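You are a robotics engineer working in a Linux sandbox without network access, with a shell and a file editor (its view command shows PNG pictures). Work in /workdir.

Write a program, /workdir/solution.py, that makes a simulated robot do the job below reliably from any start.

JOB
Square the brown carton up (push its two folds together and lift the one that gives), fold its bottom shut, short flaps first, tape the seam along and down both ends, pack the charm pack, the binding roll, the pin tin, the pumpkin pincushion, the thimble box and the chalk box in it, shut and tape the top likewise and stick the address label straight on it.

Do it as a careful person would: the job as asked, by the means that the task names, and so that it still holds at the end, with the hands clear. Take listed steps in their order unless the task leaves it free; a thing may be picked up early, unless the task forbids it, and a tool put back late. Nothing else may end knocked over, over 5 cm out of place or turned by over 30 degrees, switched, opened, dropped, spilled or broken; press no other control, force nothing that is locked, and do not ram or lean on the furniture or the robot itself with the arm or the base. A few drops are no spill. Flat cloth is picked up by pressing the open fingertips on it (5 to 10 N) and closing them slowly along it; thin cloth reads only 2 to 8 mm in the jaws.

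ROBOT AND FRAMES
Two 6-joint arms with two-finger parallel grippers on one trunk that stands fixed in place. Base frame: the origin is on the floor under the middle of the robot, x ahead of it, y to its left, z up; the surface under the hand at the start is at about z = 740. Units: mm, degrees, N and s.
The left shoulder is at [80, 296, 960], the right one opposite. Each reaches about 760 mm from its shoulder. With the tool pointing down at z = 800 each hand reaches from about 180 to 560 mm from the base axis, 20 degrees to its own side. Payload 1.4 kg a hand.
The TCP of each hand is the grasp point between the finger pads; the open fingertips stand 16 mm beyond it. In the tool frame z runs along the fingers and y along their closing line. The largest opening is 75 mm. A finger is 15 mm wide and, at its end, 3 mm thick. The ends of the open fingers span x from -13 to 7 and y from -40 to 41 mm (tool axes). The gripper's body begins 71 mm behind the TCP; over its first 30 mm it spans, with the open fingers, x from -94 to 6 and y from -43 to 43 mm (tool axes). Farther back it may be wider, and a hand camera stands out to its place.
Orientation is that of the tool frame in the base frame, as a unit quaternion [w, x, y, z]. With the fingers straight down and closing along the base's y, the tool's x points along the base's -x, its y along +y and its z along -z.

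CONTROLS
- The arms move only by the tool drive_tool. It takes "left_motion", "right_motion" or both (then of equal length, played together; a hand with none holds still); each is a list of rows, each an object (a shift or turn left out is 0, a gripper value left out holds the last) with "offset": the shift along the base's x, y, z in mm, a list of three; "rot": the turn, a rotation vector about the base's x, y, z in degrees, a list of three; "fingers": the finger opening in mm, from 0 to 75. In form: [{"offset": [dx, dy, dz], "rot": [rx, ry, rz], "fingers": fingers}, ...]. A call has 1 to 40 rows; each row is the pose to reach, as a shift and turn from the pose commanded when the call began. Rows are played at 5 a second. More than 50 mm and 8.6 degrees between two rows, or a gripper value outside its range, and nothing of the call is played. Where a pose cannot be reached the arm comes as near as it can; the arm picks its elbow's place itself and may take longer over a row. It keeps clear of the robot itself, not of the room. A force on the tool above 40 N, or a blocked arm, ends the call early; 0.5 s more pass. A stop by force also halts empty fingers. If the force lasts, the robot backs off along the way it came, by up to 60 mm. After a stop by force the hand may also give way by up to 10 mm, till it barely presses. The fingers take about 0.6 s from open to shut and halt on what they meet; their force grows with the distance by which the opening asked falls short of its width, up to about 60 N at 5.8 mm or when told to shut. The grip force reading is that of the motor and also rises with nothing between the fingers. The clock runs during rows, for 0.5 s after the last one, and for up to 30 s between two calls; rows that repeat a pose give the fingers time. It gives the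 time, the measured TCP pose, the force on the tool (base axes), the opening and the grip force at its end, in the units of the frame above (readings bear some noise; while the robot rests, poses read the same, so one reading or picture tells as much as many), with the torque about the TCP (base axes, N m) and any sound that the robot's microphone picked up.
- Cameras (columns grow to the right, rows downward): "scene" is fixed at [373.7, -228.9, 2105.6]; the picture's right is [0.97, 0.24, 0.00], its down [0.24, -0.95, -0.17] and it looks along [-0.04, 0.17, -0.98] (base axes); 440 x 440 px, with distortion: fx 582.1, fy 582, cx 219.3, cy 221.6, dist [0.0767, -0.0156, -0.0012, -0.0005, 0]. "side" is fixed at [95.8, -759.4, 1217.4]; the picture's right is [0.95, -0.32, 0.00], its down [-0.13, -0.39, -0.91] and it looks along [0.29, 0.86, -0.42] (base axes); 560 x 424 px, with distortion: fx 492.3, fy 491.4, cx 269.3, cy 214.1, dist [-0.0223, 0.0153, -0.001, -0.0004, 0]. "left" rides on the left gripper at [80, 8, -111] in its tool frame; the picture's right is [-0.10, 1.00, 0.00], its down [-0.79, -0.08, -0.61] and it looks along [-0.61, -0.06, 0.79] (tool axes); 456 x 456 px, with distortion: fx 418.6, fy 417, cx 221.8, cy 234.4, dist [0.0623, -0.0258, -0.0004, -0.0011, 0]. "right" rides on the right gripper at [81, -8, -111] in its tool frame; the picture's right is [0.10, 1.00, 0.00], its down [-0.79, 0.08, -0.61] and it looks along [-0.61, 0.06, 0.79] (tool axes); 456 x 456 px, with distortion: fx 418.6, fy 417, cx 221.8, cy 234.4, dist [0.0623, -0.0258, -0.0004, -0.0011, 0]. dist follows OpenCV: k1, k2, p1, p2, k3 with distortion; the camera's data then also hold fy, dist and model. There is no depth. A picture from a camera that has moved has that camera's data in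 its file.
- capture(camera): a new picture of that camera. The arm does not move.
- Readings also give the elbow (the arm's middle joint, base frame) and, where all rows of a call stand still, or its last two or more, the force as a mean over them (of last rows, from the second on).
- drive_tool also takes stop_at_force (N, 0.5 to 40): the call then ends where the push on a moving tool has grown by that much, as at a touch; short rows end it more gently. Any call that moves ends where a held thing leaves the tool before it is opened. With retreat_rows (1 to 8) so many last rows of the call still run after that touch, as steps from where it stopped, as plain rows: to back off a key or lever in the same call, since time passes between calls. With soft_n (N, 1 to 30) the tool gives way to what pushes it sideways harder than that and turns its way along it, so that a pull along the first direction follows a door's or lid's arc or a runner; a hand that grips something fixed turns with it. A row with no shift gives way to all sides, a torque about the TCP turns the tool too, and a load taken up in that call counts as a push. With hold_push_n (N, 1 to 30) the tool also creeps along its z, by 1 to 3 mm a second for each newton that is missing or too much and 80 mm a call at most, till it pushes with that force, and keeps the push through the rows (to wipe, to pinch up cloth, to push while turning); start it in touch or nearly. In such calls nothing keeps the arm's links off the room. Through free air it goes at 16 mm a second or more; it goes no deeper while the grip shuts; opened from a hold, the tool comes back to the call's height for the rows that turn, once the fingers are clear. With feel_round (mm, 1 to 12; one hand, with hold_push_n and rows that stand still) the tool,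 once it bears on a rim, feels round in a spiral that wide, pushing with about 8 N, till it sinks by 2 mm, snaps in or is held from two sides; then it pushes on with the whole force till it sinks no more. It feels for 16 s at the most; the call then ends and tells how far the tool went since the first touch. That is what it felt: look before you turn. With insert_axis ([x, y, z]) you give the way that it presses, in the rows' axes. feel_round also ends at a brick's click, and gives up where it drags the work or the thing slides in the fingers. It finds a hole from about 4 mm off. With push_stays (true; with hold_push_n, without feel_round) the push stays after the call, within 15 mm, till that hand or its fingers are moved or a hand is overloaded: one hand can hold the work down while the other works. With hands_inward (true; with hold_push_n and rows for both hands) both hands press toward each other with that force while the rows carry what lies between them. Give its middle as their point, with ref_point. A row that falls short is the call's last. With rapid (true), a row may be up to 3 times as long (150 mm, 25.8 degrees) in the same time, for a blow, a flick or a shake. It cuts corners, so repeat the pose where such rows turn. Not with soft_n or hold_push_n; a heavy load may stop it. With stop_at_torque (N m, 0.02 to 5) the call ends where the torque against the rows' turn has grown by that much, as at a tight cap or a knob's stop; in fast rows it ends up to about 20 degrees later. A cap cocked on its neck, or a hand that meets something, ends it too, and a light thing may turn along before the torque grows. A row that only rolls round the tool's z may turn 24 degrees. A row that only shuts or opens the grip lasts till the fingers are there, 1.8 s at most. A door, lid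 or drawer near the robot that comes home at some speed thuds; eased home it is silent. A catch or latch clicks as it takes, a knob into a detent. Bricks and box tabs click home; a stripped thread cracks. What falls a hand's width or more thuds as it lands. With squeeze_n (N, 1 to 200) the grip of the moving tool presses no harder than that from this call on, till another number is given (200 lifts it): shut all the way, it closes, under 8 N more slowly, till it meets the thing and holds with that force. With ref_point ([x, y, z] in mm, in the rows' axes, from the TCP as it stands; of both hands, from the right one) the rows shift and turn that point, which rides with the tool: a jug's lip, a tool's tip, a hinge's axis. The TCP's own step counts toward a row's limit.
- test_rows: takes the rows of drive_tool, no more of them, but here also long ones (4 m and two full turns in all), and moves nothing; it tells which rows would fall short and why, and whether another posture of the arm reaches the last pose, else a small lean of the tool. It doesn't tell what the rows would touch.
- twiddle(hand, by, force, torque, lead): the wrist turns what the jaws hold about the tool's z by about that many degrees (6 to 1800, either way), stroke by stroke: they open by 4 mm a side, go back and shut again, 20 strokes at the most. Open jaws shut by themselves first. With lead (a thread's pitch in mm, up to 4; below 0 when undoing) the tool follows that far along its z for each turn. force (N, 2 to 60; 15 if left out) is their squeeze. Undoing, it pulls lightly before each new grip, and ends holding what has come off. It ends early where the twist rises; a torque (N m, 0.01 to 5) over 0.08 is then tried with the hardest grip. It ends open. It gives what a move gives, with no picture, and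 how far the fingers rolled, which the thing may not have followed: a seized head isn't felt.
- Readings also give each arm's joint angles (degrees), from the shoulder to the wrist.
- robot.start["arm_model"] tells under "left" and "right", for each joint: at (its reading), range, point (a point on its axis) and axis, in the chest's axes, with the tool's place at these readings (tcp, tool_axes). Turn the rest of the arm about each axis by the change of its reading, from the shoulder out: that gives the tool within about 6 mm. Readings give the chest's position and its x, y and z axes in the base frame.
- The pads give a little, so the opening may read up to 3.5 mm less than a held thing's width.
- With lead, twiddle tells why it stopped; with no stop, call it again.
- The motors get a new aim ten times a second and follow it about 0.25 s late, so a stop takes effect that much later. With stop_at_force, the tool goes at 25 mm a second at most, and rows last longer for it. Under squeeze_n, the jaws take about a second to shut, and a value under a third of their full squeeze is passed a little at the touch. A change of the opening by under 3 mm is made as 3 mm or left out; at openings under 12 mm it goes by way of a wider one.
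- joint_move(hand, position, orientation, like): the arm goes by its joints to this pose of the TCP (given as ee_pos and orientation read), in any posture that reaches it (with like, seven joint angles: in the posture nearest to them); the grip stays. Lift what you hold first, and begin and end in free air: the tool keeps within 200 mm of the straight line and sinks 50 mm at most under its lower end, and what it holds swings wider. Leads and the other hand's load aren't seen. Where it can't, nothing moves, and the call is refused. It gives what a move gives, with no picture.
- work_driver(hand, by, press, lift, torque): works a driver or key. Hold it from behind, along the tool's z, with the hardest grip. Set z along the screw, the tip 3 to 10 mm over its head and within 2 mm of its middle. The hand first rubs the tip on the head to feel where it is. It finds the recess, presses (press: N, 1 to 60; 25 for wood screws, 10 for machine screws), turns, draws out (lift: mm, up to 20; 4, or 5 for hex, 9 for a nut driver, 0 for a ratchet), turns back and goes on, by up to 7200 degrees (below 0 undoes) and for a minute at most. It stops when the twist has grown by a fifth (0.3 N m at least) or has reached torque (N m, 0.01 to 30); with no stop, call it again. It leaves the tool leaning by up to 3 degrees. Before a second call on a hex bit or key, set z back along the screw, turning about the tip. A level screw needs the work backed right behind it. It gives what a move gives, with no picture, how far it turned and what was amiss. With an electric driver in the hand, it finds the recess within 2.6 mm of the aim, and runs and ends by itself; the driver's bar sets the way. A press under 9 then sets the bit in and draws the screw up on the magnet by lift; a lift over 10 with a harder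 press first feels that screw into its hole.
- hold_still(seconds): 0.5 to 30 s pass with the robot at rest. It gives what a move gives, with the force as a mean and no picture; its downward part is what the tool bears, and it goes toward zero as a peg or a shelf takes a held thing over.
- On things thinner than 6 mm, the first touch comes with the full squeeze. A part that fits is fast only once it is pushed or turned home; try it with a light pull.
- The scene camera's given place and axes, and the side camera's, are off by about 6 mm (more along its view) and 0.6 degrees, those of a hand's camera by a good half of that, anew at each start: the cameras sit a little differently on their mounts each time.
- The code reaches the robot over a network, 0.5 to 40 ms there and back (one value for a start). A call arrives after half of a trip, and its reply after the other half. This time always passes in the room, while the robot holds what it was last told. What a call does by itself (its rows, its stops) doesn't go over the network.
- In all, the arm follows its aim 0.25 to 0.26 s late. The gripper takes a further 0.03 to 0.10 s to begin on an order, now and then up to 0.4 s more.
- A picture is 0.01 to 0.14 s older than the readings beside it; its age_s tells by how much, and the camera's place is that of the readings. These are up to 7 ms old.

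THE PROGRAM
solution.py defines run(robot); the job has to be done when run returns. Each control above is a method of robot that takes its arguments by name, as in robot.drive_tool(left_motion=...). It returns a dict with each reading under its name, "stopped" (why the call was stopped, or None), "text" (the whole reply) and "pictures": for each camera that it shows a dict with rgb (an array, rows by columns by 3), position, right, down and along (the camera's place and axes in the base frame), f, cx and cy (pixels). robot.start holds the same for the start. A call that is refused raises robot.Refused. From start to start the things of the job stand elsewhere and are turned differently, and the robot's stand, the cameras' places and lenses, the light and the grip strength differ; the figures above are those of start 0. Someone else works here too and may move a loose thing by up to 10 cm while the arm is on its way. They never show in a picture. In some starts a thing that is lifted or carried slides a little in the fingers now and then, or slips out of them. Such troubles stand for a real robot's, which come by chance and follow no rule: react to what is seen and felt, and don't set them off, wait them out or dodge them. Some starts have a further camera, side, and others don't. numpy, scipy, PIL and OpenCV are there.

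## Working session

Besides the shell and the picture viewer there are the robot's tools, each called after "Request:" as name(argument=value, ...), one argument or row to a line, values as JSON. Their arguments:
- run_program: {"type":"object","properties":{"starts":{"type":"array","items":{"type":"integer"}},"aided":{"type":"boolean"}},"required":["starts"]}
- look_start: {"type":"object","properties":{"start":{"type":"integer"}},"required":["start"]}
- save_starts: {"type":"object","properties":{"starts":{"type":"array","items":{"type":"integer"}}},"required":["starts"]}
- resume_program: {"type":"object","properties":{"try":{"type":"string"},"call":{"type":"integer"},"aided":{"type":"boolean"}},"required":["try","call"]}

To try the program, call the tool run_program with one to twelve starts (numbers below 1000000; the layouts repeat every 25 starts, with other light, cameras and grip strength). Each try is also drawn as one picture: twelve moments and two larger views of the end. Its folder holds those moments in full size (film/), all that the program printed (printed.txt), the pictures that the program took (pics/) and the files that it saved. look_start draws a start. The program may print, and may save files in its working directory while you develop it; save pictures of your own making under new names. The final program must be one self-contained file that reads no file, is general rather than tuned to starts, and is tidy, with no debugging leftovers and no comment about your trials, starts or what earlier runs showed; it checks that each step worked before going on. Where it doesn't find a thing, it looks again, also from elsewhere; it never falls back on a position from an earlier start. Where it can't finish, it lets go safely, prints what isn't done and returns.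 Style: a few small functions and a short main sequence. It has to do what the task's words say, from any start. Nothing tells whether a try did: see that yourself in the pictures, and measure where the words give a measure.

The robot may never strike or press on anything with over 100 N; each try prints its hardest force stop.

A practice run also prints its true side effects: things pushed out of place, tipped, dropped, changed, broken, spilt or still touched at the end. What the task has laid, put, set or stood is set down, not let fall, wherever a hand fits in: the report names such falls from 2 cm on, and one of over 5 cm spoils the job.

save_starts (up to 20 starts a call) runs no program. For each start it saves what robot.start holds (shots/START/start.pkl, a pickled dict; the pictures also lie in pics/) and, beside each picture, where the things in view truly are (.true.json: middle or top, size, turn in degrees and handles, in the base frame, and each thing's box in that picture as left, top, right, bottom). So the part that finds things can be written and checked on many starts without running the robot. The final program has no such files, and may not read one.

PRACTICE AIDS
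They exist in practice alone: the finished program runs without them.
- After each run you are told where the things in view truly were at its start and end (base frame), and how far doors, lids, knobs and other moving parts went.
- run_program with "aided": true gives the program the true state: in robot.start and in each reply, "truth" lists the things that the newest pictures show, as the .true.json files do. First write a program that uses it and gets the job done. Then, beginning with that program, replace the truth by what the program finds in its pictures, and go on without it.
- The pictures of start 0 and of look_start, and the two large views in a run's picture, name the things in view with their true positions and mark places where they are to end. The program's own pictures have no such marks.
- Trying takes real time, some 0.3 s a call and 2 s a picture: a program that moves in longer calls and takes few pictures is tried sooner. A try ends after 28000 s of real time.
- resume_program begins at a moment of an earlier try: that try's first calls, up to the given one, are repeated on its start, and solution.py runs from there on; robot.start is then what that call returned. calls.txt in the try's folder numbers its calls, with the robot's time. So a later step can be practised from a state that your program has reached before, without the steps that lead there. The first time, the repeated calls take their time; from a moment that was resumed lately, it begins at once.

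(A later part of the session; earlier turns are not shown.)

```bash
cd /workdir && cat src/carton.py
```

```text
# ---------------------------------------------------------------- the carton

FAR, LEFT, NEAR, RIGHT = range(4)  # its walls and flaps; far and near are the long ones


@dataclasses.dataclass
class Carton:
    """The opened carton. Its rim frame lies in the end that is worked on: z out of it, x through the far wall."""
    rim: Pose
    skew: float = 0  # degrees out of square
    flaps: tuple = (0, 0, 0, 0)  # how far those at the rim are folded in
    foot: float = 0  # and those at the other end

    def but(self, **changes):
        return dataclasses.replace(self, **changes)

    def folded(self, angles):
        return self.but(flaps=[angles.get(k, angle) for k, angle in enumerate(self.flaps)])

    @property
    def height(self):
        return 104 + 68 * cos(self.foot)

    def hinge(self, k):
        """The frame on a flap's crease, with x outward."""
        s = 1 if k < 2 else -1
        if k % 2:
            return self.rim * upright((0, 102 * s, -4), 90 * k + self.skew)
        return self.rim * upright(72 * s * vec(cos(self.skew), sin(self.skew), 0), 90 * k)

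    def flap(self, k, angle):
        return self.hinge(k) * Pose(R=rotmat(-angle * Y))

    def blocks(self):
        blocks = []
        for k, angle in enumerate(self.flaps):
            hinge, wide, deep = self.hinge(k), (200, 140)[k % 2], (102, 94)[k % 2]
            blocks += [Block(hinge * Pose(-deep / 2 * Z), (4, wide + 4, deep)),
                       Block(hinge * Pose(R=rotmat(-angle * Y)) * Pose(35 * Z), (4, wide - 2, 70)),
                       Block(hinge * Pose(-deep * Z, rotmat(self.foot * Y)) * Pose(-35 * Z), (4, wide - 2, 70))]
        return blocks

    def changed(self, numbers):
        """The carton shifted and turned on the table, skewed, and with its flaps folded further."""
        x, y, yaw, skew, *folds = numbers
        middle = self.rim * (-51 * Z)
        sink = 72 * (cos(self.skew + skew) - cos(self.skew)) * self.rim.R[2, 0]
        return self.but(rim=upright(middle + (x, y, sink), yaw) * (self.rim + -middle), skew=self.skew + skew, flaps=np.add(self.flaps, folds).clip(-8, 95))

    def leaning(self, turn, lean):
        """Tool axes that lean from upright toward a heading in the rim frame."""
        return self.rim.R @ rotmat(turn * Z) @ rotmat(-lean * Y) @ DOWN


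def believe(g, carton):
    g.carton, g.things["carton"] = carton, carton.blocks()
    return carton


def track(g, *guesses, hands=SIDE, skew=4, bent=()):
    """Looks at the carton and fits each guess to the pictures, with the flaps that may be bent; gives the best."""
    believe(g, guesses[0])
    views = []
    for turn in (0, 45, -45):
        views += look(g, np.mean(solids(g.things["carton"]), (0, 1)), hands, turn, 450)
        hidden, fits = solids(g.blocks("carton")), []
        for carton in guesses:
            for spread, grain in (((40, 40, 15, skew, 0, 0, 0, 0), 3), ((5, 5, 3, skew / 2, *10 * np.isin(range(4), bent)), 0.8)):
                numbers, contrast = fit(views, card, lambda n: solids(carton.changed(n).blocks()), np.zeros(8), spread, hidden, grain)
                carton = carton.changed(numbers)
            fits.append((contrast, carton))
        contrast, carton = max(fits, key=lambda pair: pair[0])
        state(g, "track %s skew %.0f flaps %s %s" % (DEV.off(carton), carton.skew, np.round(carton.flaps), ["%.2f" % f[0] for f in fits]))
        if contrast > 0.25:
            return believe(g, carton)
    raise Failed("the carton is not to be seen")


def tube(flat, angle):
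    """The carton that lies where the flat one did, with its short walls raised by an angle."""
    return Carton(flat * Pose((-51, 70 - 72 * cos(angle), 2 + 72 * sin(angle)), rotmat(-90 * Y)), angle - 90)


def work_spot(g):
    """The place on the table where both hands can best work on the carton, with its seam toward the left shoulder."""
    fixed = clearance(g, g.blocks("carton", "gun", *GOODS), brink=44)
    handy = 3 * np.minimum(fixed, 138) + 1.5 * np.minimum(clearance(g, g.things["gun"], brink=200), 135) - away((446, -190))
    place = GRID.reshape(-1, 3)[handy.argmax()]
    return upright(place, heading(shoulder("left") - place) - 97)


def work_space(g):
    """The room that the carton takes as it is stood up and turned over."""
    return [Block(g.spot * Pose(40 * Z), (220, 235, 80))]


# ---------------------------------------------------------------- squaring up

def at_folds(flat, x, lift=0, height=6):
    """The hands at the two folds of the flat carton, the right one on its arc as that fold rises by an angle."""
    left = tip(vec(x, 173, 3.5), rotmat(-39 * X) @ DOWN)
    radius = np.interp(lift, (30, 60), (140, 132))
    right = tip(vec(x, -36 - radius * cos(lift), height + 1.5 + radius * sin(lift)), axes(vec(0, 0.15, -1), Y))
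    return dict(left=flat * left, right=flat * right)


def astride(flat, angle):
    """The right hand with its fingers 50 mm apart, one on either side of the raised fold."""
    lean = min(30, 87 - angle / 2)
    slope = min(90 - angle, lean)
    fold = vec(0, -30 - 144 * cos(angle), 5 + 144 * sin(angle))
    return flat * tip(fold + 25 * vec(0, cos(lean) + 2 * sin(lean) * sin(slope) / cos(slope), -sin(lean)), rotmat(lean * X) @ rotmat(-28 * Y) @ DOWN)


def swept(flat, there):
    """The room that the flat carton takes as it slides to another place and is folded over to the left there."""
    slide = [block for share in (1, 0.6, 0.3) for block in bulk("carton", flat.toward(there, share)) if there is not flat]
    return [Block(there * Pose(172 * Y, rotmat(27 * X)) * Pose((0, 70, 40)), (242, 140, 80)), *slide]


def plan_squaring(g, flat):
    """Where the flat carton is to lie, and where along its folds the hands are to push."""
    fixed = g.blocks("carton", *GOODS)
    crowding = min(0, apart(g.things["carton"], fixed) - 8)

    def slack(there, x):
        yield ((there * (70 * Y))[0] - 335) / 5
        yield 50 * on_table(g, there * vec((-60, -170, 0), (-60, 185, 0))) - 30
        for lift in (0, 90):
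            yield from (room(g.arms[hand], pose + there.R @ (0, 8 * SIDE[hand], 2), 10, fixed) for hand, pose in at_folds(there, x, lift).items())
        wedge, *slide = swept(flat, there)
        yield from (apart([block], fixed) - crowding for block in slide)
        yield apart(g.things["label"], [wedge]) + 5

    def rate(option):
        cost, there, x = option
        yield 12 - cost / 50
        yield from (spare * (2.5 if there is flat else 1) for spare in slack(there, x))
        yield 12 - cost / 50 - len(in_way(g, swept(flat, there)))

    places = [placed(numbers) for numbers in itertools.product(range(340, 521, 15), range(-330, -59, 10), range(-8, 21, 4))]
    moves = [(0, flat)] + [(50 + np.dot(flat.gap(there), (0.4, 1.5)), there) for there in places]
    options = sorted(((cost + abs(x), there, x) for cost, there in moves for x in (0, -30)), key=lambda option: option[0])
    (_, there, x), rating = best(options, rate)
    log("squaring", np.round(there.p - flat.p)[:2], there.gap(flat)[1], x, rating)
    check(rating > -3, "there is no room to square the carton up")
    return there, x


def drag(g, flat, there, force=8):
    """Slides the flat carton along the table under the open fingertips of both hands."""
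    ways = {}
    for hand, s in SIDE.items():
        tracks = [[flat.toward(there, share) * vec(x, s * y, 11 - s) for share in np.linspace(0, 1, 6)] for y in (110, 70) for x in (-30, -70, 20)]
        options = [[tip(p, attitudes(hand, p, [lean], [turn], [turn])[0]) for p in track]
                   for lean in (15, 25, 0, 35, 45) for turn in (0, 30, -30) for track in tracks]
        above, *ways[hand] = choose(g, hand, [[way[0] + 40 * Z] + way for way in options], 50, "carton")
        travel(g, hand, above, 50)
    g.move(speed=80, **{hand: way[0] for hand, way in ways.items()})
    g.move(push=dict.fromkeys(SIDE, -force * Z), **{hand: way[0] for hand, way in ways.items()})
    g.move(speed=40, push={hand: force * (0.45 * unit(way[-1].p - way[-2].p) - Z) for hand, way in ways.items()}, **ways)
    state(g, "dragged")
    g.move(speed=80, **{hand: [g.arms[hand].pose, way[-1] + 60 * Z] for hand, way in ways.items()})
    g.left.idle = g.right.idle = True


def raise_fold(g, flat, x, height):
    """Pushes the two folds together and lifts the right one; the left hand stays at its fold."""
    across = flat.R[:, 1]
    start = at_folds(flat, x, 0, height)
    for hand, s in SIDE.items():
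        travel(g, hand, start[hand] + 8 * s * across + 70 * Z, 20 * (hand == "right"))
    g.move(speed=80, **{hand: start[hand] + 8 * s * across + 8 * Z for hand, s in SIDE.items()})
    push = dict(left=-2 * Z, right=g.right.lag * Z / g.right.give(Z))
    g.move(speed=30, push=push, **{hand: [start[hand] + 8 * s * across, start[hand]] for hand, s in SIDE.items()})
    state(g, "at folds")
    g.move(push=dict(left=-18 * across - 5.5 * Z, right=18 * across), **start)
    state(g, "pushed", True)
    g.move(speed=30, push=dict(right=18 * across), right=at_folds(flat, x, 12)["right"])
    state(g, "lifted")
    for angles, force in (((20, 30), 6), ((45, 60, 75, 90), 2), ((70, 50), 0.5)):
        g.move(speed=50, push=dict(left=-force * across - 4 * Z, right=force * across),
               left=start["left"], right=[at_folds(flat, x, angle)["right"] for angle in angles])
        state(g, "a%d" % angles[-1])
    g.move(speed=80, right=[g.right.goal + -45 * across, g.right.goal + (60 * Z - 60 * across)])


def open_flat(g):
    """Opens the flat carton part of the way."""
    heights, g.carton, g.spot = itertools.cycle((6, 4, 8, 2)), None, work_spot(g)
    for _ in range(9):
        flat = locate(g, "carton")
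        there, x = plan_squaring(g, flat)
        if make_room(g, swept(flat, there) + work_space(g)):
            continue
        if there is not flat:
            drag(g, flat, there)
            note(g, "carton", there)
            continue
        raise_fold(g, flat, x, next(heights))
        if track(g, tube(flat, 45), tube(flat, 4), hands=["right"], skew=10).skew > -70:
            return
        g.move(left=g.left.goal + 80 * Z)
    raise Failed("the carton does not open")


def square_up(g):
    """Holds the raised fold so far past upright that the carton springs back to square."""
    carton = g.carton
    flat = carton.rim * tube(Pose(), carton.skew + 90).rim.inv()
    first, across = carton.skew + 90, flat.R[:, 1]
    travel(g, "right", astride(flat, first) * Pose(-50 * Z) + -12 * across, 50)
    g.move(speed=60, right=astride(flat, first) + -12 * across)
    g.play(dict(right=[(astride(flat, angle), 2.5 * across - np.interp(angle, (70, 100), (0, 6)) * Z) for angle in np.linspace(first, 100, 12)]))
    g.move(push=dict(right=across - 8 * Z), right=astride(flat, 100), left=g.left.goal)
    state(g, "astride", True)
    g.move(left=[g.left.goal + (15 * across + 30 * Z), g.left.goal + (110 * across + 130 * Z)])
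    park(g, "left")
    g.move(speed=60, push=dict(right=-4 * Z), right=[astride(flat, angle) for angle in (115, 130, 139)])
    g.wait(12)
    state(g, "over", True)
    g.move(speed=60, right=[astride(flat, 120), astride(flat, 100) + 40 * Z, astride(flat, 90) + 80 * Z])
    check(abs(track(g, tube(flat, 88), skew=10).skew) < 6, "the carton does not stay square")


# ---------------------------------------------------------------- folding the flaps

def pinching(carton, k, along, R):
    """The grasp of a flap, in its own frame, by a hand that has these axes while the flap is upright."""
    return carton.flap(k, 0).inv() * tip(carton.flap(k, 0) * vec(0, along, 46), R)


def take_flap(g, hand, k, along, R):
    """Grips a flap, to work on it at its crease; gives the hand's pose for any angle of it."""
    carton, arm = g.carton, g.arms[hand]
    grasp = pinching(carton, k, along, R)
    pose = carton.flap(k, carton.flaps[k]) * grasp
    travel(g, hand, pose + 42 * carton.flap(k, carton.flaps[k]).R[:, 2], 45)
    g.move(speed=80, **{hand: pose})
    g.grip(rows=4, squeeze=35, **{hand: 0})
    check(1 < arm.width < 6, "the flap is not in the fingers")
    arm.point = grasp.inv() * (along * Y)
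    return lambda angle: carton.flap(k, angle) * grasp


def leave_flap(g, hand):
    arm = g.arms[hand]
    g.move(**{hand: arm.pose})
    g.grip(**{hand: 28})
    arm.point = FINGERTIPS
    g.move(speed=80, **{hand: arm.goal * Pose(-55 * Z)})


def bring_back(g):
    """Slides the standing carton back to the work spot by a long flap, if it has strayed; gives the carton."""
    carton = g.carton
    there = carton.but(rim=g.spot + carton.height * Z)
    if np.all(carton.rim.gap(there.rim) < vec(22, 5)) or min(carton.flaps[::2]) > 65:
        return carton

    def rate(option):
        hand, k, along, R = option
        for each in (carton, there):
            pose = each.flap(k, each.flaps[k]) * pinching(carton, k, along, R)
            yield room(g.arms[hand], pose, 45, g.blocks("carton"), np.delete(each.blocks(), 3 * k + 1).tolist())

    options = [(hand, k, s * along * (1 - k), carton.leaning(-90 * s, lean)) for hand, s in SIDE.items() for k in (FAR, NEAR)
               for along, lean in ((0, 0), (30, 20), (45, 35), (82, 66))]
    (hand, k, *hold), rating = best(options, rate)
    log("bring back", *carton.rim.gap(there.rim), hand, k, hold[0], rating)
    check(rating > -3, "no hand can fetch the carton back")
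    held = take_flap(g, hand, k, *hold)
    g.move(speed=50, **{hand: there.rim * carton.rim.inv() * held(carton.flaps[k]) + 2 * Z})
    leave_flap(g, hand)
    return track(g, there)


def bear_down(g, ahead=0):
    """Holds the carton to the table with the left hand, pressing lightly at first to feel that it is there."""
    for force in (max(6, -g.left.push[2]), 17):
        g.move(push=dict(left=g.carton.rim.R @ (0, ahead, -force)), left=g.left.goal)
        check(norm(g.left.lag) < 16, "the left hand finds no hold on the carton")


def fold_short_flap(g, k):
    """Bends a short flap in by the right hand's grip, then pushes it past level with the upper finger till its crease has set."""
    carton, s = bring_back(g), 2 - k
    held = take_flap(g, "right", k, 20 * s, carton.leaning(carton.skew, 20))

    def pressing(angle):
        R = held(np.interp(angle, (52, 75, 126), (52, 40, 14))).R
        return tip(carton.flap(k, angle) * vec(2, 20 * s, 47), R) * Pose(-16 * s * Y)

    g.move(spin=25, push=dict(right=-3 * Z), right=[held(angle) for angle in np.linspace(carton.flaps[k], 52, 4)])
    g.right.point = FINGERTIPS + 16 * s * Y
    g.move(push=dict(right=-7 * Z), right=held(52))
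    state(g, "bent", True)
    g.move(push=dict(right=-7 * Z), fingers=dict(right=32), right=pressing(55))
    state(g, "opened", True)
    for angle in (70, 85, 100, 114, 126, 126):
        g.lead("right", [pressing(angle)], [-unit(carton.flap(k, angle).R[:, 0] + 2 * Z)])
        state(g, "crease %d %.0f" % (angle, norm(g.right.push)), True)
    g.wait(12)
    state(g, "set", True)
    g.move(speed=60, right=[pressing(112), pressing(85), pressing(85) + 75 * Z])
    g.right.point = FINGERTIPS
    check(track(g, carton.folded({k: 78}), carton.folded({k: 25}), bent=[k]).flaps[k] > 60, "the short flap does not stay folded")


def bridge(g):
    """Holds both short flaps down under the backs of the right fingers; gives the pose from which the hand came."""
    carton, keel = g.carton, vec(-52, 0, -13)
    R = rotmat(-15 * carton.rim.R[:, 1]) @ carton.leaning(-90, -35)
    above, *pressing = (Pose(carton.rim * vec(-4, 0, height), R) * Pose(-keel) for height in (80, 25, 10, -4))
    travel(g, "right", above, 0)
    g.right.point = keel
    g.lead("right", pressing, limit=14, near=3)
    state(g, "bridge %.0f" % norm(g.right.push), True)
    return above


def fold_long_flap(g, k):
    """Bends a long flap in by the left hand's grip, over the short ones, and holds it till its crease has set."""
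    carton = bring_back(g)
    above = bridge(g) if max(carton.flaps[::2]) < 25 else None
    held = take_flap(g, "left", k, 82 * (1 - k), carton.leaning(-90, 72 if k == FAR else 66))
    g.move(spin=25, push=dict(left=-8 * Z), left=[held(angle) for angle in np.linspace(carton.flaps[k], 38, 3)])
    state(g, "half", True)
    check(g.left.width < 9, "the long flap jams on the short ones")
    if above:
        g.move(speed=80, right=above)
        g.right.point, g.right.idle = FINGERTIPS, True
    g.move(spin=25, push=dict(left=-8 * Z), left=[held(53), held(66), held(79)])
    state(g, "bent w%d" % g.left.width, True)
    g.wait(15)
    g.move(push=dict(left=-3 * Z), left=[held(62), held(45)])
    leave_flap(g, "left")
    check(track(g, carton.folded({k: 43}), bent=[k]).flaps[k] > 30, "the long flap does not stay folded")


# ---------------------------------------------------------------- standing up and turning over

def lay_down(g):
    """Clamps the taped carton between two fingertips and rolls it onto its far wall, with its open end toward the robot."""
    carton, ways = g.carton, {}
    ground = carton.rim + -carton.height * Z
    sweep = [Block(ground * Pose((-10, 0, 112)), (250, 206, 300))]
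    stations = ((-36, 135, 142), (-36, 106, 142), (-10, 106, 188), (0, 106, 176), (20, 106, 166), (43, 106, 154), (43, 106, 109), (43, 140, 115))

    def rate(hand, way):
        yield 30 * abs(way[0].R[:, 2] @ ground.R[:, 1]) - 8
        yield from (room(g.arms[hand], pose, 0, g.blocks("carton"), sweep) for pose in way)

    for hand, s in SIDE.items():
        points = ground * (vec(*stations) * (1, s, 1))
        leaning = attitudes(hand, points[1], range(40, 91, 8), range(-88, 89, 8), range(-105, 106, 15))
        ways[hand], rating = best(([tip(p, R) for p in points] for R in leaning if sticks(R, s * ground.R[:, 1])), functools.partial(rate, hand))
        log("clamp", ways[hand][0].R[:, 2] @ ground.R * 10, rating)
        check(rating > -3, "there is no room to turn the carton over")
        travel(g, hand, ways[hand][0], 0)

    def legs(first, last):
        return {hand: way[first:last + 1] for hand, way in ways.items()}

    g.move(speed=40, **legs(1, 1))
    g.move(speed=25, push={hand: -8 * s * ground.R[:, 1] for hand, s in SIDE.items()}, **legs(1, 6))
    state(g, "rolled", True)
    g.move(speed=60, **legs(6, 7))
    lying = Carton(ground * Pose((-31, 0, 74), rotmat(-90 * Y)), foot=90)
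    check(track(g, lying, carton, skew=0).foot, "the carton has not rolled over")


def stand_up(g):
    """Raises the lying carton by its upper flap and stands it on the work spot."""
    carton, spot = g.carton, g.spot
    body = Pose((74, 0, carton.height))
    start, end = carton.rim * (Pose(R=rotmat(-90 * Y)) * body).inv(), spot * Pose(-74 * X)

    def way(pitch, slant, camera):
        R = axes(vec(0, sin(slant), -cos(slant)), camera * vec(0, cos(slant), sin(slant)))

        def hold(ground, tilt, deep=28, ahead=0, below=25):
            """The hand on the flap of the tilted carton, by how deep in and how far below it the lower finger is."""
            edge = ground * Pose(R=rotmat((tilt - 90) * Y)) * body * Pose((72, 0, 70))
            return edge * Pose((-below, 0, -deep), rotmat(ahead * Y)) * tip(25 * X, R)

        return [hold(start, 0, -30, pitch, 12), hold(start, 0, 13, pitch, 16), hold(start, pitch / 2, 21, pitch / 2, 2), hold(start, pitch),
                *(hold(start.toward(end, s) + 32 * Z, pitch + (72 - pitch) * s) for s in (0, 0.33, 0.67, 1)), hold(end + Z, 72),
                hold(end, 90, 30, -18, 29), hold(end, 90, -15, -18, 29)]

    def rate(option):
        hand, pitch, slant, camera = option
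        yield 20 - abs(slant) / 8 - (pitch - 30) / 2
        for k, pose in enumerate(way(pitch, slant, camera)):
            yield room(g.arms[hand], pose, 50, g.blocks("carton"), carton.blocks()[3:] if k < 2 else ())

    (hand, *choice), rating = best(itertools.product(SIDE, (30, 40, 50), range(-70, 71, 10), (1, -1)), rate)
    poses = way(*choice)
    log("stand", hand[0], *choice, rating)
    check(rating > 0, "no hand can raise the carton")
    park(g, OTHER[hand])
    travel(g, hand, poses[0], 50)
    g.move(speed=60, **{hand: poses[1:4]})
    g.grip(rows=4, squeeze=30, **{hand: 0})
    state(g, "gripped", True)
    check(g.arms[hand].width > 1, "the flap is not in the fingers")
    g.move(speed=80, **{hand: poses[4:9]})
    g.grip(**{hand: 35})
    g.move(speed=60, **{hand: poses[9:]})
    check(track(g, carton.but(rim=spot + carton.height * Z), carton).rim.R[2, 2] > 0.9, "the carton does not stand")
```

```bash
cd /workdir && cat src/goods.py
```

```text
# ---------------------------------------------------------------- picking up and putting down

def over(pose):
    """Where a hand hovers before it comes down to a pose."""
    return pose + (70 * Z - 50 * (X + Y) * pose.R[:, 2])


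def grasps(name, lean, askew=0):
    """Tool poses in a good's frame that hold it by its sides; a positive lean lowers the camera."""
    if name == "gun":
        return [Pose((-75, -17, 30), rotmat(-lean / 2 * Y) @ DOWN)]
    form, size, _ = GOODS[name]
    yaws = range(0, 360, 90 if form is CUBE else 20)
    height = 16 if form is PLUMP else size[2] - 2
    return [upright(height * Z, yaw + askew) * Pose(R=rotmat(-lean * Y) @ DOWN) * Pose((4, 0, -8)) for yaw in yaws]


def thickness(name, grasp):
    """The width of a thing between the fingers."""
    return BULK[name][0][1][np.abs(grasp.R[:2, 1]).argmax()]


def opening(name, grasp):
    return min(75, thickness(name, grasp) + 22)


def holds(arm, name, grasp):
    return abs(arm.width - thickness(name, grasp) + 2) < 9


def reaching(g, hand, name, frame, grasp, blocks=()):
    """Rates how a hand can take or leave a thing in a frame, with some further blocks in its way."""
    for pose in (frame * grasp, over(frame * grasp)):
        yield room(g.arms[hand], pose, opening(name, grasp), [*g.blocks(name), *blocks])


def takes(g, name, frame, blocks=()):
    """The ways to take a thing, each as a rating, a hand and a grasp."""
    for askew, lean, hand in itertools.product((0, -12, 12), range(0, 61, 10), SIDE):
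        for grasp in grasps(name, lean, askew):
            yield min(18 - lean / 5 - abs(askew) / 3, 69 - thickness(name, grasp), *reaching(g, hand, name, frame, grasp, blocks)), hand, grasp


def approach(g, name, plan):
    """Brings a hand over a thing, until a look from there shows it still in its place; gives the plan for that place."""
    seen = None
    for _ in range(5):
        frame = g.frames[name] or locate(g, name)
        hand, grasp, *rest = plan(frame)
        park(g, OTHER[hand])
        travel(g, hand, over(frame * grasp), opening(name, grasp))
        if seen and seen.gap(frame)[0] < 15:
            return hand, grasp, *rest
        seen, g.frames[name] = frame, FINDERS[name](g, [View(g, "scene"), View(g, hand)])
    raise Failed(f"the {name} does not stay where it is seen")


def pick(g, name, plan):
    """Lifts a thing; plan gives the hand, the grasp and anything else for the frame in which it lies."""
    squeeze, weight = (10, 0.4) if name in GOODS else (200, 4.3)
    for _ in range(4):
        hand, grasp, *rest = approach(g, name, plan)
        arm, pose = g.arms[hand], g.frames[name] * grasp
        g.move(speed=80, **{hand: pose})
        if norm(arm.lag) < 10:
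            g.grip(rows=5, squeeze=squeeze, **{hand: 0})
        state(g, "took " + name)
        if holds(arm, name, grasp):
            arm.load = weight, grasp.inv() * np.mean([centre for centre, _ in BULK[name]], 0)
            g.move(speed=80, **{hand: over(pose)})
        if holds(arm, name, grasp):
            del g.things[name]
            arm.carried, arm.held, arm.idle = (name, grasp), lining(bulk(name, grasp.inv())), True
            return hand, *rest
        let_go(g, hand, opening(name, grasp))
        g.move(**{hand: over(pose)})
        g.frames[name], arm.idle = None, True
    raise Failed(f"the {name} cannot be picked up")


def let_go(g, hand, width):
    arm = g.arms[hand]
    arm.carried, arm.load, arm.held = None, (0.0, np.zeros(3)), np.zeros((0, 4))
    g.move(**{hand: arm.goal})
    g.grip(**{hand: width})


def put(g, hand, frame):
    """Sets what a hand carries down on the table."""
    name, grasp = g.arms[hand].carried
    travel(g, hand, over(frame * grasp))
    check(holds(g.arms[hand], name, grasp), f"the {name} has slipped out of the fingers")
    g.move(speed=70, **{hand: frame * grasp})
    let_go(g, hand, opening(name, grasp))
    note(g, name, frame)
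    g.move(**{hand: over(frame * grasp)})
    g.arms[hand].idle = True


def shift(g, name, frames):
    """Moves a good to one of some frames, the best ones first."""
    def plan(frame):
        def rate(option):
            (number, there), (spare, hand, grasp) = option
            yield min(spare, 12 - 8 * number / len(frames))
            yield from reaching(g, hand, name, there, grasp)

        ((_, there), (_, hand, grasp)), rating = best(itertools.product(enumerate(frames), takes(g, name, frame)), rate)
        log("shift", name[:5], hand[0], np.round(there.p[:2]), rating)
        if rating < -3:
            raise NoRoom(f"there is no room to move the {name}")
        return hand, grasp, there

    put(g, *pick(g, name, plan))


def likeliest(liking, yaws, count=12):
    """Frames at the places that are liked best, 24 mm apart."""
    order = np.argsort(-liking[::6, ::6], axis=None)[:count]
    return [upright(place, yaw) for place in GRID[::6, ::6].reshape(-1, 3)[order] for yaw in yaws]


def in_way(g, blocks):
    return [name for name in GOODS if name in g.things and apart(g.things[name], blocks) < 5]


def make_room(g, blocks):
    """Moves goods out of some blocks and from where the standing carton would bar them; tells whether there were any."""
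    def handy(name, frame):
        return any(take[0] > 2 for take in takes(g, name, frame, [Block(g.spot + 87 * Z, (170, 230, 174))]))

    moved = False
    for name in sorted(set(GOODS) & set(g.things), key=lambda name: g.things[name][0].pose.p[0]):
        if name in in_way(g, blocks) or not handy(name, g.frames[name] or locate(g, name)):
            free = np.minimum(clearance(g, g.blocks(name) + blocks, brink=16), away(g.spot.p) - 130)
            liking = 3 * np.minimum(free, 50) - np.abs(away(shoulder("left")) - 380) / 4 - away(shoulder("right")) / 10
            with contextlib.suppress(NoRoom):
                shift(g, name, sorted(likeliest(liking, range(0, 360, 30), 20), key=lambda frame: not handy(name, frame)))
                moved = True
    return moved


# ---------------------------------------------------------------- packing

STOWAGE = {  # in the order of packing, each good's frame over the middle of the carton's underside
    "charm pack": upright((0, 66, 7), -90), "binding roll": upright((-39, 0, 7)),
    "pin tin": upright((-39, 0, 45)), "pumpkin pincushion": upright((6, 66, 31), -90),
    "thimble box": upright((14, -66, 7), 90), "chalk box": upright((14, -62, 39), 90)}


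def packed(g, name):
    return g.carton is not None and g.carton.foot > 0 and (np.abs(g.carton.rim.inv() * g.frames[name].p)[:2] < (72, 102)).all()


def stowing(g, name):
    """A good's way down from the rim frame, as deep as the right hand fits into the carton, and the lean of the grasp for that."""
    def frames(drop, lean, turn, inset, tilt):
        frame = STOWAGE[name] * upright((inset, 0, drop - g.carton.height), turn)
        above = Pose(frame * vec(2, 0, 95 - frame.p[2]), rotmat(-tilt * Y) @ frame.R)
        return [frame.toward(above, share) for share in (1, 0.6, 0.3, 0)]

    def rate(option):
        drop, lean, turn, inset, tilt = option
        yield 7 - drop / 3 - abs(turn) / 20 - abs(inset) / 8 + (lean - tilt) / 30
        grasp, way = grasps(name, lean)[0], [g.carton.rim * frame for frame in frames(*option)]
        yield from (room(g.right, frame * grasp, thickness(name, grasp) + 10, g.blocks(name)) for frame in way[::-1])
        yield apart(bulk(name, way[-1] + 10 * Z), g.things["carton"])

    option, rating = best(itertools.product(range(0, 41, 2), range(0, -16, -3), (0, -10, 10, -20, 20), (0, -2, 3, 6), (0, 15)), rate)
    log("stow", name[:5], *option, rating)
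    check(rating > -3, f"there is no room for the {name} in the carton")
    return frames(*option), option[1]


def fetch(g, name, lean):
    """Picks a good up with the right hand leaning so; where it lies too far off for that, it is first moved nearer."""
    def rated(frame):
        options = [grasp for grasp in grasps(name, lean) if thickness(name, grasp) < 60]
        return best(options, lambda grasp: reaching(g, "right", name, frame, grasp))

    def plan(frame):
        grasp, rating = rated(frame)
        check(rating > -3, f"there is no room to grasp the {name}")
        return "right", grasp

    for _ in range(3):
        if rated(g.frames[name] or locate(g, name))[1] > 2:
            break
        free = np.minimum(clearance(g, g.blocks(name), brink=24), clearance(g, g.things["carton"], brink=100) - 20)
        liking = 5 * np.minimum(free, 55) - np.maximum(away(shoulder("right")), 390) - away(g.frames[name].p) / 4
        shift(g, name, sorted(likeliest(liking, range(0, 360, 30), 40), key=lambda frame: -min(8, rated(frame)[1])))
    pick(g, name, plan)


def pack(g, name):
    """Sets a good down in its place in the carton."""
    if g.frames[name] and packed(g, name):
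        return
    bring_back(g)
    way, lean = stowing(g, name)
    fetch(g, name, lean)
    rim, grasp = track(g, g.carton, hands=["left"], skew=0).rim, grasps(name, lean)[0]
    park(g, "left")
    travel(g, "right", rim * way[0] * grasp)
    g.move(speed=70, right=[rim * frame * grasp for frame in way])
    state(g, "stowed %s" % np.round(g.right.lag), show=())
    check(holds(g.right, name, grasp) and g.right.lag[2] > -15, f"the {name} does not go into the carton")
    let_go(g, "right", thickness(name, grasp) + 10)
    note(g, name, rim * STOWAGE[name] + -g.carton.height * Z)
    g.move(speed=100, right=[rim * frame * grasp for frame in way[::-1]])
    g.right.idle = True


# ---------------------------------------------------------------- the label

def see_label(g, frame):
    """The frame of the label, which has to be near the given one."""
    def moved(numbers):
        return frame * upright((*numbers[:2], 0), numbers[2])

    views = look(g, frame.p, ["right"])
    numbers, contrast = fit(views, WHITE, lambda n: [moved(n) * part(CUBE, 0, (90, 56, 0.4))], np.zeros(3), (12, 12, 10))
    log("label", numbers, "%.2f" % contrast)
    check(contrast > 0.25, "the label is not over the carton")
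    return moved(numbers)


def peel_label(g, place):
    """Peels the label off its feeder with the left hand; gives a pinch with which it can be laid in a place."""
    label = locate(g, "label") + 75 * Z
    pinches = [(abs(turn) + abs(pitch - 26), tip(-30 * X, rotmat(turn * Z) @ rotmat(pitch * Y) @ axes(X, camera * Y)))
               for turn in range(-60, 61, 10) for pitch in (18, 26, 34, 42) for camera in (-1, 1)]

    def rate(option):
        yield 15 - option[0] / 6
        yield from (room(g.left, frame * option[1], 20, g.blocks("label", "carton"), g.things["label"] + g.things["carton"]) for frame in (label, place + 8 * Z))

    (cost, pinch), rating = best(pinches, rate)
    log("pinch", cost, rating)
    check(rating > -3, "there is no room to take the label")
    travel(g, "left", label * pinch * Pose(-35 * Z), 24)
    g.move(speed=40, left=label * pinch)
    g.grip(rows=4, squeeze=15, left=0)
    g.move(speed=25, left=[label * Pose(shift) * pinch for shift in ((-10, 0, 15), (-20, 0, 70))])
    g.left.held = lining([Block(pinch.inv(), (90, 56, 20))])
    return pinch


def stick_label(g):
    """Lays the label lengthwise on the shut carton and presses it on."""
    carton = track(g, g.carton, skew=0)
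    place = carton.rim * upright((-34, 40, 2), -90)

    def dab(x, y, height):
        return tip(place * vec(x, y, height), carton.leaning(20, 25))

    pinch = peel_label(g, place)
    travel(g, "left", place * pinch + 50 * Z)
    g.move(speed=50, left=place * pinch + 25 * Z)
    pinch = see_label(g, place + 25 * Z).inv() * g.left.goal
    travel(g, "right", dab(36, 0, 60), 0)
    g.move(speed=30, left=place * Pose(7 * Z, rotmat(-5 * Y)) * pinch)
    for x, y in ((36, 0), (0, 0), (-34, 0), *itertools.product((-34, 0, 34), (-18, 18))):
        g.move(speed=80, right=[dab(x, y, 25), dab(x, y, 1)])
        g.move(push=dict(right=-8 * Z), right=dab(x, y, 1))
        if len(g.left.held):
            let_go(g, "left", 8)
            g.move(speed=30, left=g.left.goal + place.R @ (-45, 0, 5))
            park(g, "left")
        g.move(speed=80, right=[dab(x, y, 1), dab(x, y, 25)])
    state(g, "label", True, show=("address label",))
    place = track(g, carton, skew=0).rim * carton.rim.inv() * place
    far, askew = see_label(g, place).gap(place)
    check(far < 25 and askew < 6, "the label does not lie straight on the carton")
```

```bash
cd /workdir && ./lg && ls runs/087_start3 runs/087_start3/pics | head -40; cat off.py; cat dry.py
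```

```text
== runs/087_start3/
roll (-120, -45, 42) [-3 -2 -1] [3 -7 -4]
 #435 drive_tool None ['heard: rip, rip, rip']
roll (-114, -11, 42) [-2 -1 -7] [-1 -5 -7]
roll (-114, -11, 42) [-2 -0 -0] [-0 -7 -6]
#437 wall l [444 -185 921] e[7 -8 4] F[-2 3 16] w29 | r [513 -297 901] e[-3 -2 -7] F[4 -6 -6] w22 carton[397 -240 861] y-57 t90 BB=90 BW=90 FB=90 LB=90 LW=89 RB=90
roll (-91, 17, 5) [0 -1 -1] [0 0 -5]
 #441 drive_tool None ['heard: rip, rip']
roll (-58, 13, 5) [1 -14 1] [1 -2 3]
 #442 drive_tool None ['heard: rip']
roll (-58, 13, 5) [0 -2 1] [2 -2 4]
#443 mid l [443 -183 920] e[6 -6 3] F[1 0 16] w29 | r [485 -250 926] e[9 -12 1] F[3 -1 4] w22 
 #446 drive_tool None ['heard: rip, rip, rip, rip']
 #447 drive_tool None ['heard: rip, rip']
roll (50, 14, -58) [-7 -7 -2] [0 -2 2]
roll (50, 14, -58) [-4 -4 -2] [-2 -0 2]
roll (50, 14, -58) [-2 -2 -2] [-2 -1 2]
aside [-5.3 -6.4 -5.6] 8.0
 #455 drive_tool None ['heard: rip']
roll (92, 14, -58) [-6 -8 -2] [-0 -2 2]
 #456 drive_tool None ['heard: rip']
roll (92, 14, -58) [-4 -4 -2] [-0 0 2]
roll (92, 14, -58) [-2 -2 -2] [-2 -2 3]
#458 end l [461 -109 920] e[1 1 5] F[0 1 18] w0 | r [403 -125 924] e[-2 -17 -2] F[0 -3 3] w22 
 #459 drive_tool None ['the left forearm leant on something, up to 5 N']
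roll (122, 17, -58) [-14 -19 1] [-1 -4 -5]
 #460 drive_tool None ['the left forearm leant on something, up to 9 N']
roll (122, 17, -58) [-11 -10 -6] [-1 -3 -7]
 #461 drive_tool None ['right hand out of reach, approached as far as the arm can: row 2 (row 2: the arm would meet the other arm; short by 7.0 mm and 0.0 degrees)', 'the left forearm leant on something, up to 5 N']
FAILED an arm was stopped
runs/087_start3:
calls.txt
film
film.png
log.txt
pics
printed.txt
solution.py
states.bin
views.bin

runs/087_start3/pics:
481_side.json
481_side.png
491_side.json
491_side.png
497_side.json
497_side.png
513_side.json
513_side.png
517_side.json
517_side.png
# offline access to the sources and to recorded views
import os,glob,sys
os.chdir('/workdir')
exec(''.join(open(f'src/{n}.py').read() for n in 'base plan sight things carton tape goods main dev'.split() if os.path.exists(f'src/{n}.py')))
def log(*a): pass
def stream(f):
    f=open(f,'rb')
    try:
        while 1: yield pickle.load(f)
    except (EOFError,pickle.UnpicklingError): pass
def rundir(r): return glob.glob(f'runs/{r}*')[0] if '_' not in r else r if r.startswith('runs') else f'runs/{r.replace("_","_start")}'
def views_of(r): return [loads(b) for b in stream(rundir(r)+'/views.bin')]
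def rig_of(r,n=None):
    S=dict(stream(rundir(r)+'/states.bin')); arms,rest=loads(zlib.decompress(S[max(S) if n is None else n]))
    g=Rig.__new__(Rig); g.left,g.right=Arm('left'),Arm('right'); g.arms=dict(left=g.left,right=g.right)
    for h,d in arms.items(): g.arms[h].__dict__.update(d)
    g.__dict__.update(rest); return g
def montage(ims,cols,name='v/a.png',gamma=.7,scale=1):
    H=max(i.shape[0] for i in ims); W=max(i.shape[1] for i in ims); o=[]
    for i in ims:
        if i.ndim==2: i=np.dstack([i]*3)
        z=np.zeros((H,W,3),'uint8'); z[:i.shape[0],:i.shape[1]]=255*(np.clip(i[:,:,::-1],0,255)/255)**gamma; o.append(z)
    while len(o)%cols: o.append(o[0]*0)
    im=np.vstack([np.hstack(o[i:i+cols]) for i in range(0,len(o),cols)])
    cv2.imwrite(name,im if scale==1 else cv2.resize(im,None,fx=scale,fy=scale,interpolation=cv2.INTER_AREA))
def pane_pics(views,tone,solids,hidden=(),size=200,n=4):
    P=sorted([Pane(v,tone,solids,hidden,30,.6) for v in views],key=lambda p:-p.sides(solids)[1,1]/max(p.zoom,1))[:n]; o=[]
    for p in P:
        h,w=p.tones.shape; H=p.low+np.round(vec(w,h)/p.zoom).astype(int)
        a=cv2.resize(p.view.rgb[p.low[1]:H[1],p.low[0]:H[0]],(w,h)); b=np.dstack([np.uint8(127+100*p.tones)]*3); f=size/max(h,w)
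        c=cv2.resize(p.cover(solids),None,fx=f,fy=f); e=c>cv2.erode(c,disc(1))
        for i in(a,b): i=cv2.resize(i,None,fx=f,fy=f,interpolation=cv2.INTER_AREA); i[e]=(255,255,0) ; o.append(i)
    return o
def overlay(v,blocks,size=300,pad=30):
    P=v.pixels(np.concatenate(solids(blocks))); lo=np.clip(P.min(0)-pad*np.ptp(P,axis=0).max()/200,0,None).astype(int); hi=(P.max(0)+pad*np.ptp(P,axis=0).max()/200).astype(int)
    a=v.rgb[lo[1]:hi[1],lo[0]:hi[0]]; f=size/max(a.shape[:2]); a=cv2.resize(a,None,fx=f,fy=f)
    for b in blocks:
        Q=np.int32(((v.pixels(b.corners)-lo+.5)*f-.5)*16); cv2.polylines(a,[cv2.convexHull(Q)],1,(255,255,0),1,cv2.LINE_AA,4)
    return a
# dry run of exp steps on synthetic layouts: python3 dry.py 'code' layouts...
exec(open('/workdir/mock.py').read())
import traceback, multiprocessing
def log(*a):
    if a and not str(a[0]).startswith(('#','  #','roll','chose')): OUT.append((a[-1] if isinstance(a[-1],float) else 99,re.sub(r'\[ +','[',re.sub(r' +',' ',' '.join('%.0f'%x if isinstance(x,float) else str(x) for x in a))).replace('.','')))
def fit(views,tone,shape,start,spread,hidden=(),grain=1): shape(start); return np.array(start,float),1.
def state(*a,**k): pass
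View.mask=lambda v,g:0
_check=check
def check(c,t):
    if not c and ('room' in t or 'no hand' in t): _check(c,t)
def _finder(name,g,views): return note(g,name,g.frames[name])
def holds(*a): return True
FINDERS={n:functools.partial(_finder,n) for n in FINDERS}
if 'make_room' not in globals():
    def make_room(g,f): log('ROOM')
if os.path.exists('dry_extra.py'): exec(open('dry_extra.py').read())
def one(s):
    global OUT,PICS
    OUT=[]; PICS=[]; g,F,m=layout(s); g.frames=F; g.homes=dict(F); m.noisy=1; t0=time.time(); bad=''
    try: exec(sys.argv[1],globals(),dict(g=g,F=F,s=s))
    except Exception as e:
        tb=traceback.extract_tb(e.__traceback__)[2:]; bad='%s in %s'%(str(e)[:90],'>'.join(f.name+('' if isinstance(e,Failed) else ':%d'%f.lineno) for f in tb if f.name!='check')); PICS.append(draw(g,s))
    return s,bad,OUT,(m.t,m.calls,m.shots,time.time()-t0),PICS
ims=[]; said=set(); T=[]; L=[int(a) for a in sys.argv[2:] if a!='v']; line=''
for s,bad,out,t,p in multiprocessing.Pool(2).imap(one,L or range(25)):
    ims+=p; T.append(t); low=min(out+[(99,'')])
    if 'v' in sys.argv: print(s,'; '.join(k for k,_ in itertools.groupby(o for _,o in out)),bad)
    elif bad: print(s,'FAILED','same' if bad in said else bad,out[-1][1] if out and bad not in said else ''); said.add(bad)
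    elif low[0]<1: line+='%d: %s | '%(s,low[1])
print('low:',line); print('max s/calls/pics/cpu',np.max(T,0).astype(int))
if ims: montage(ims[:12],4,gamma=1)
```

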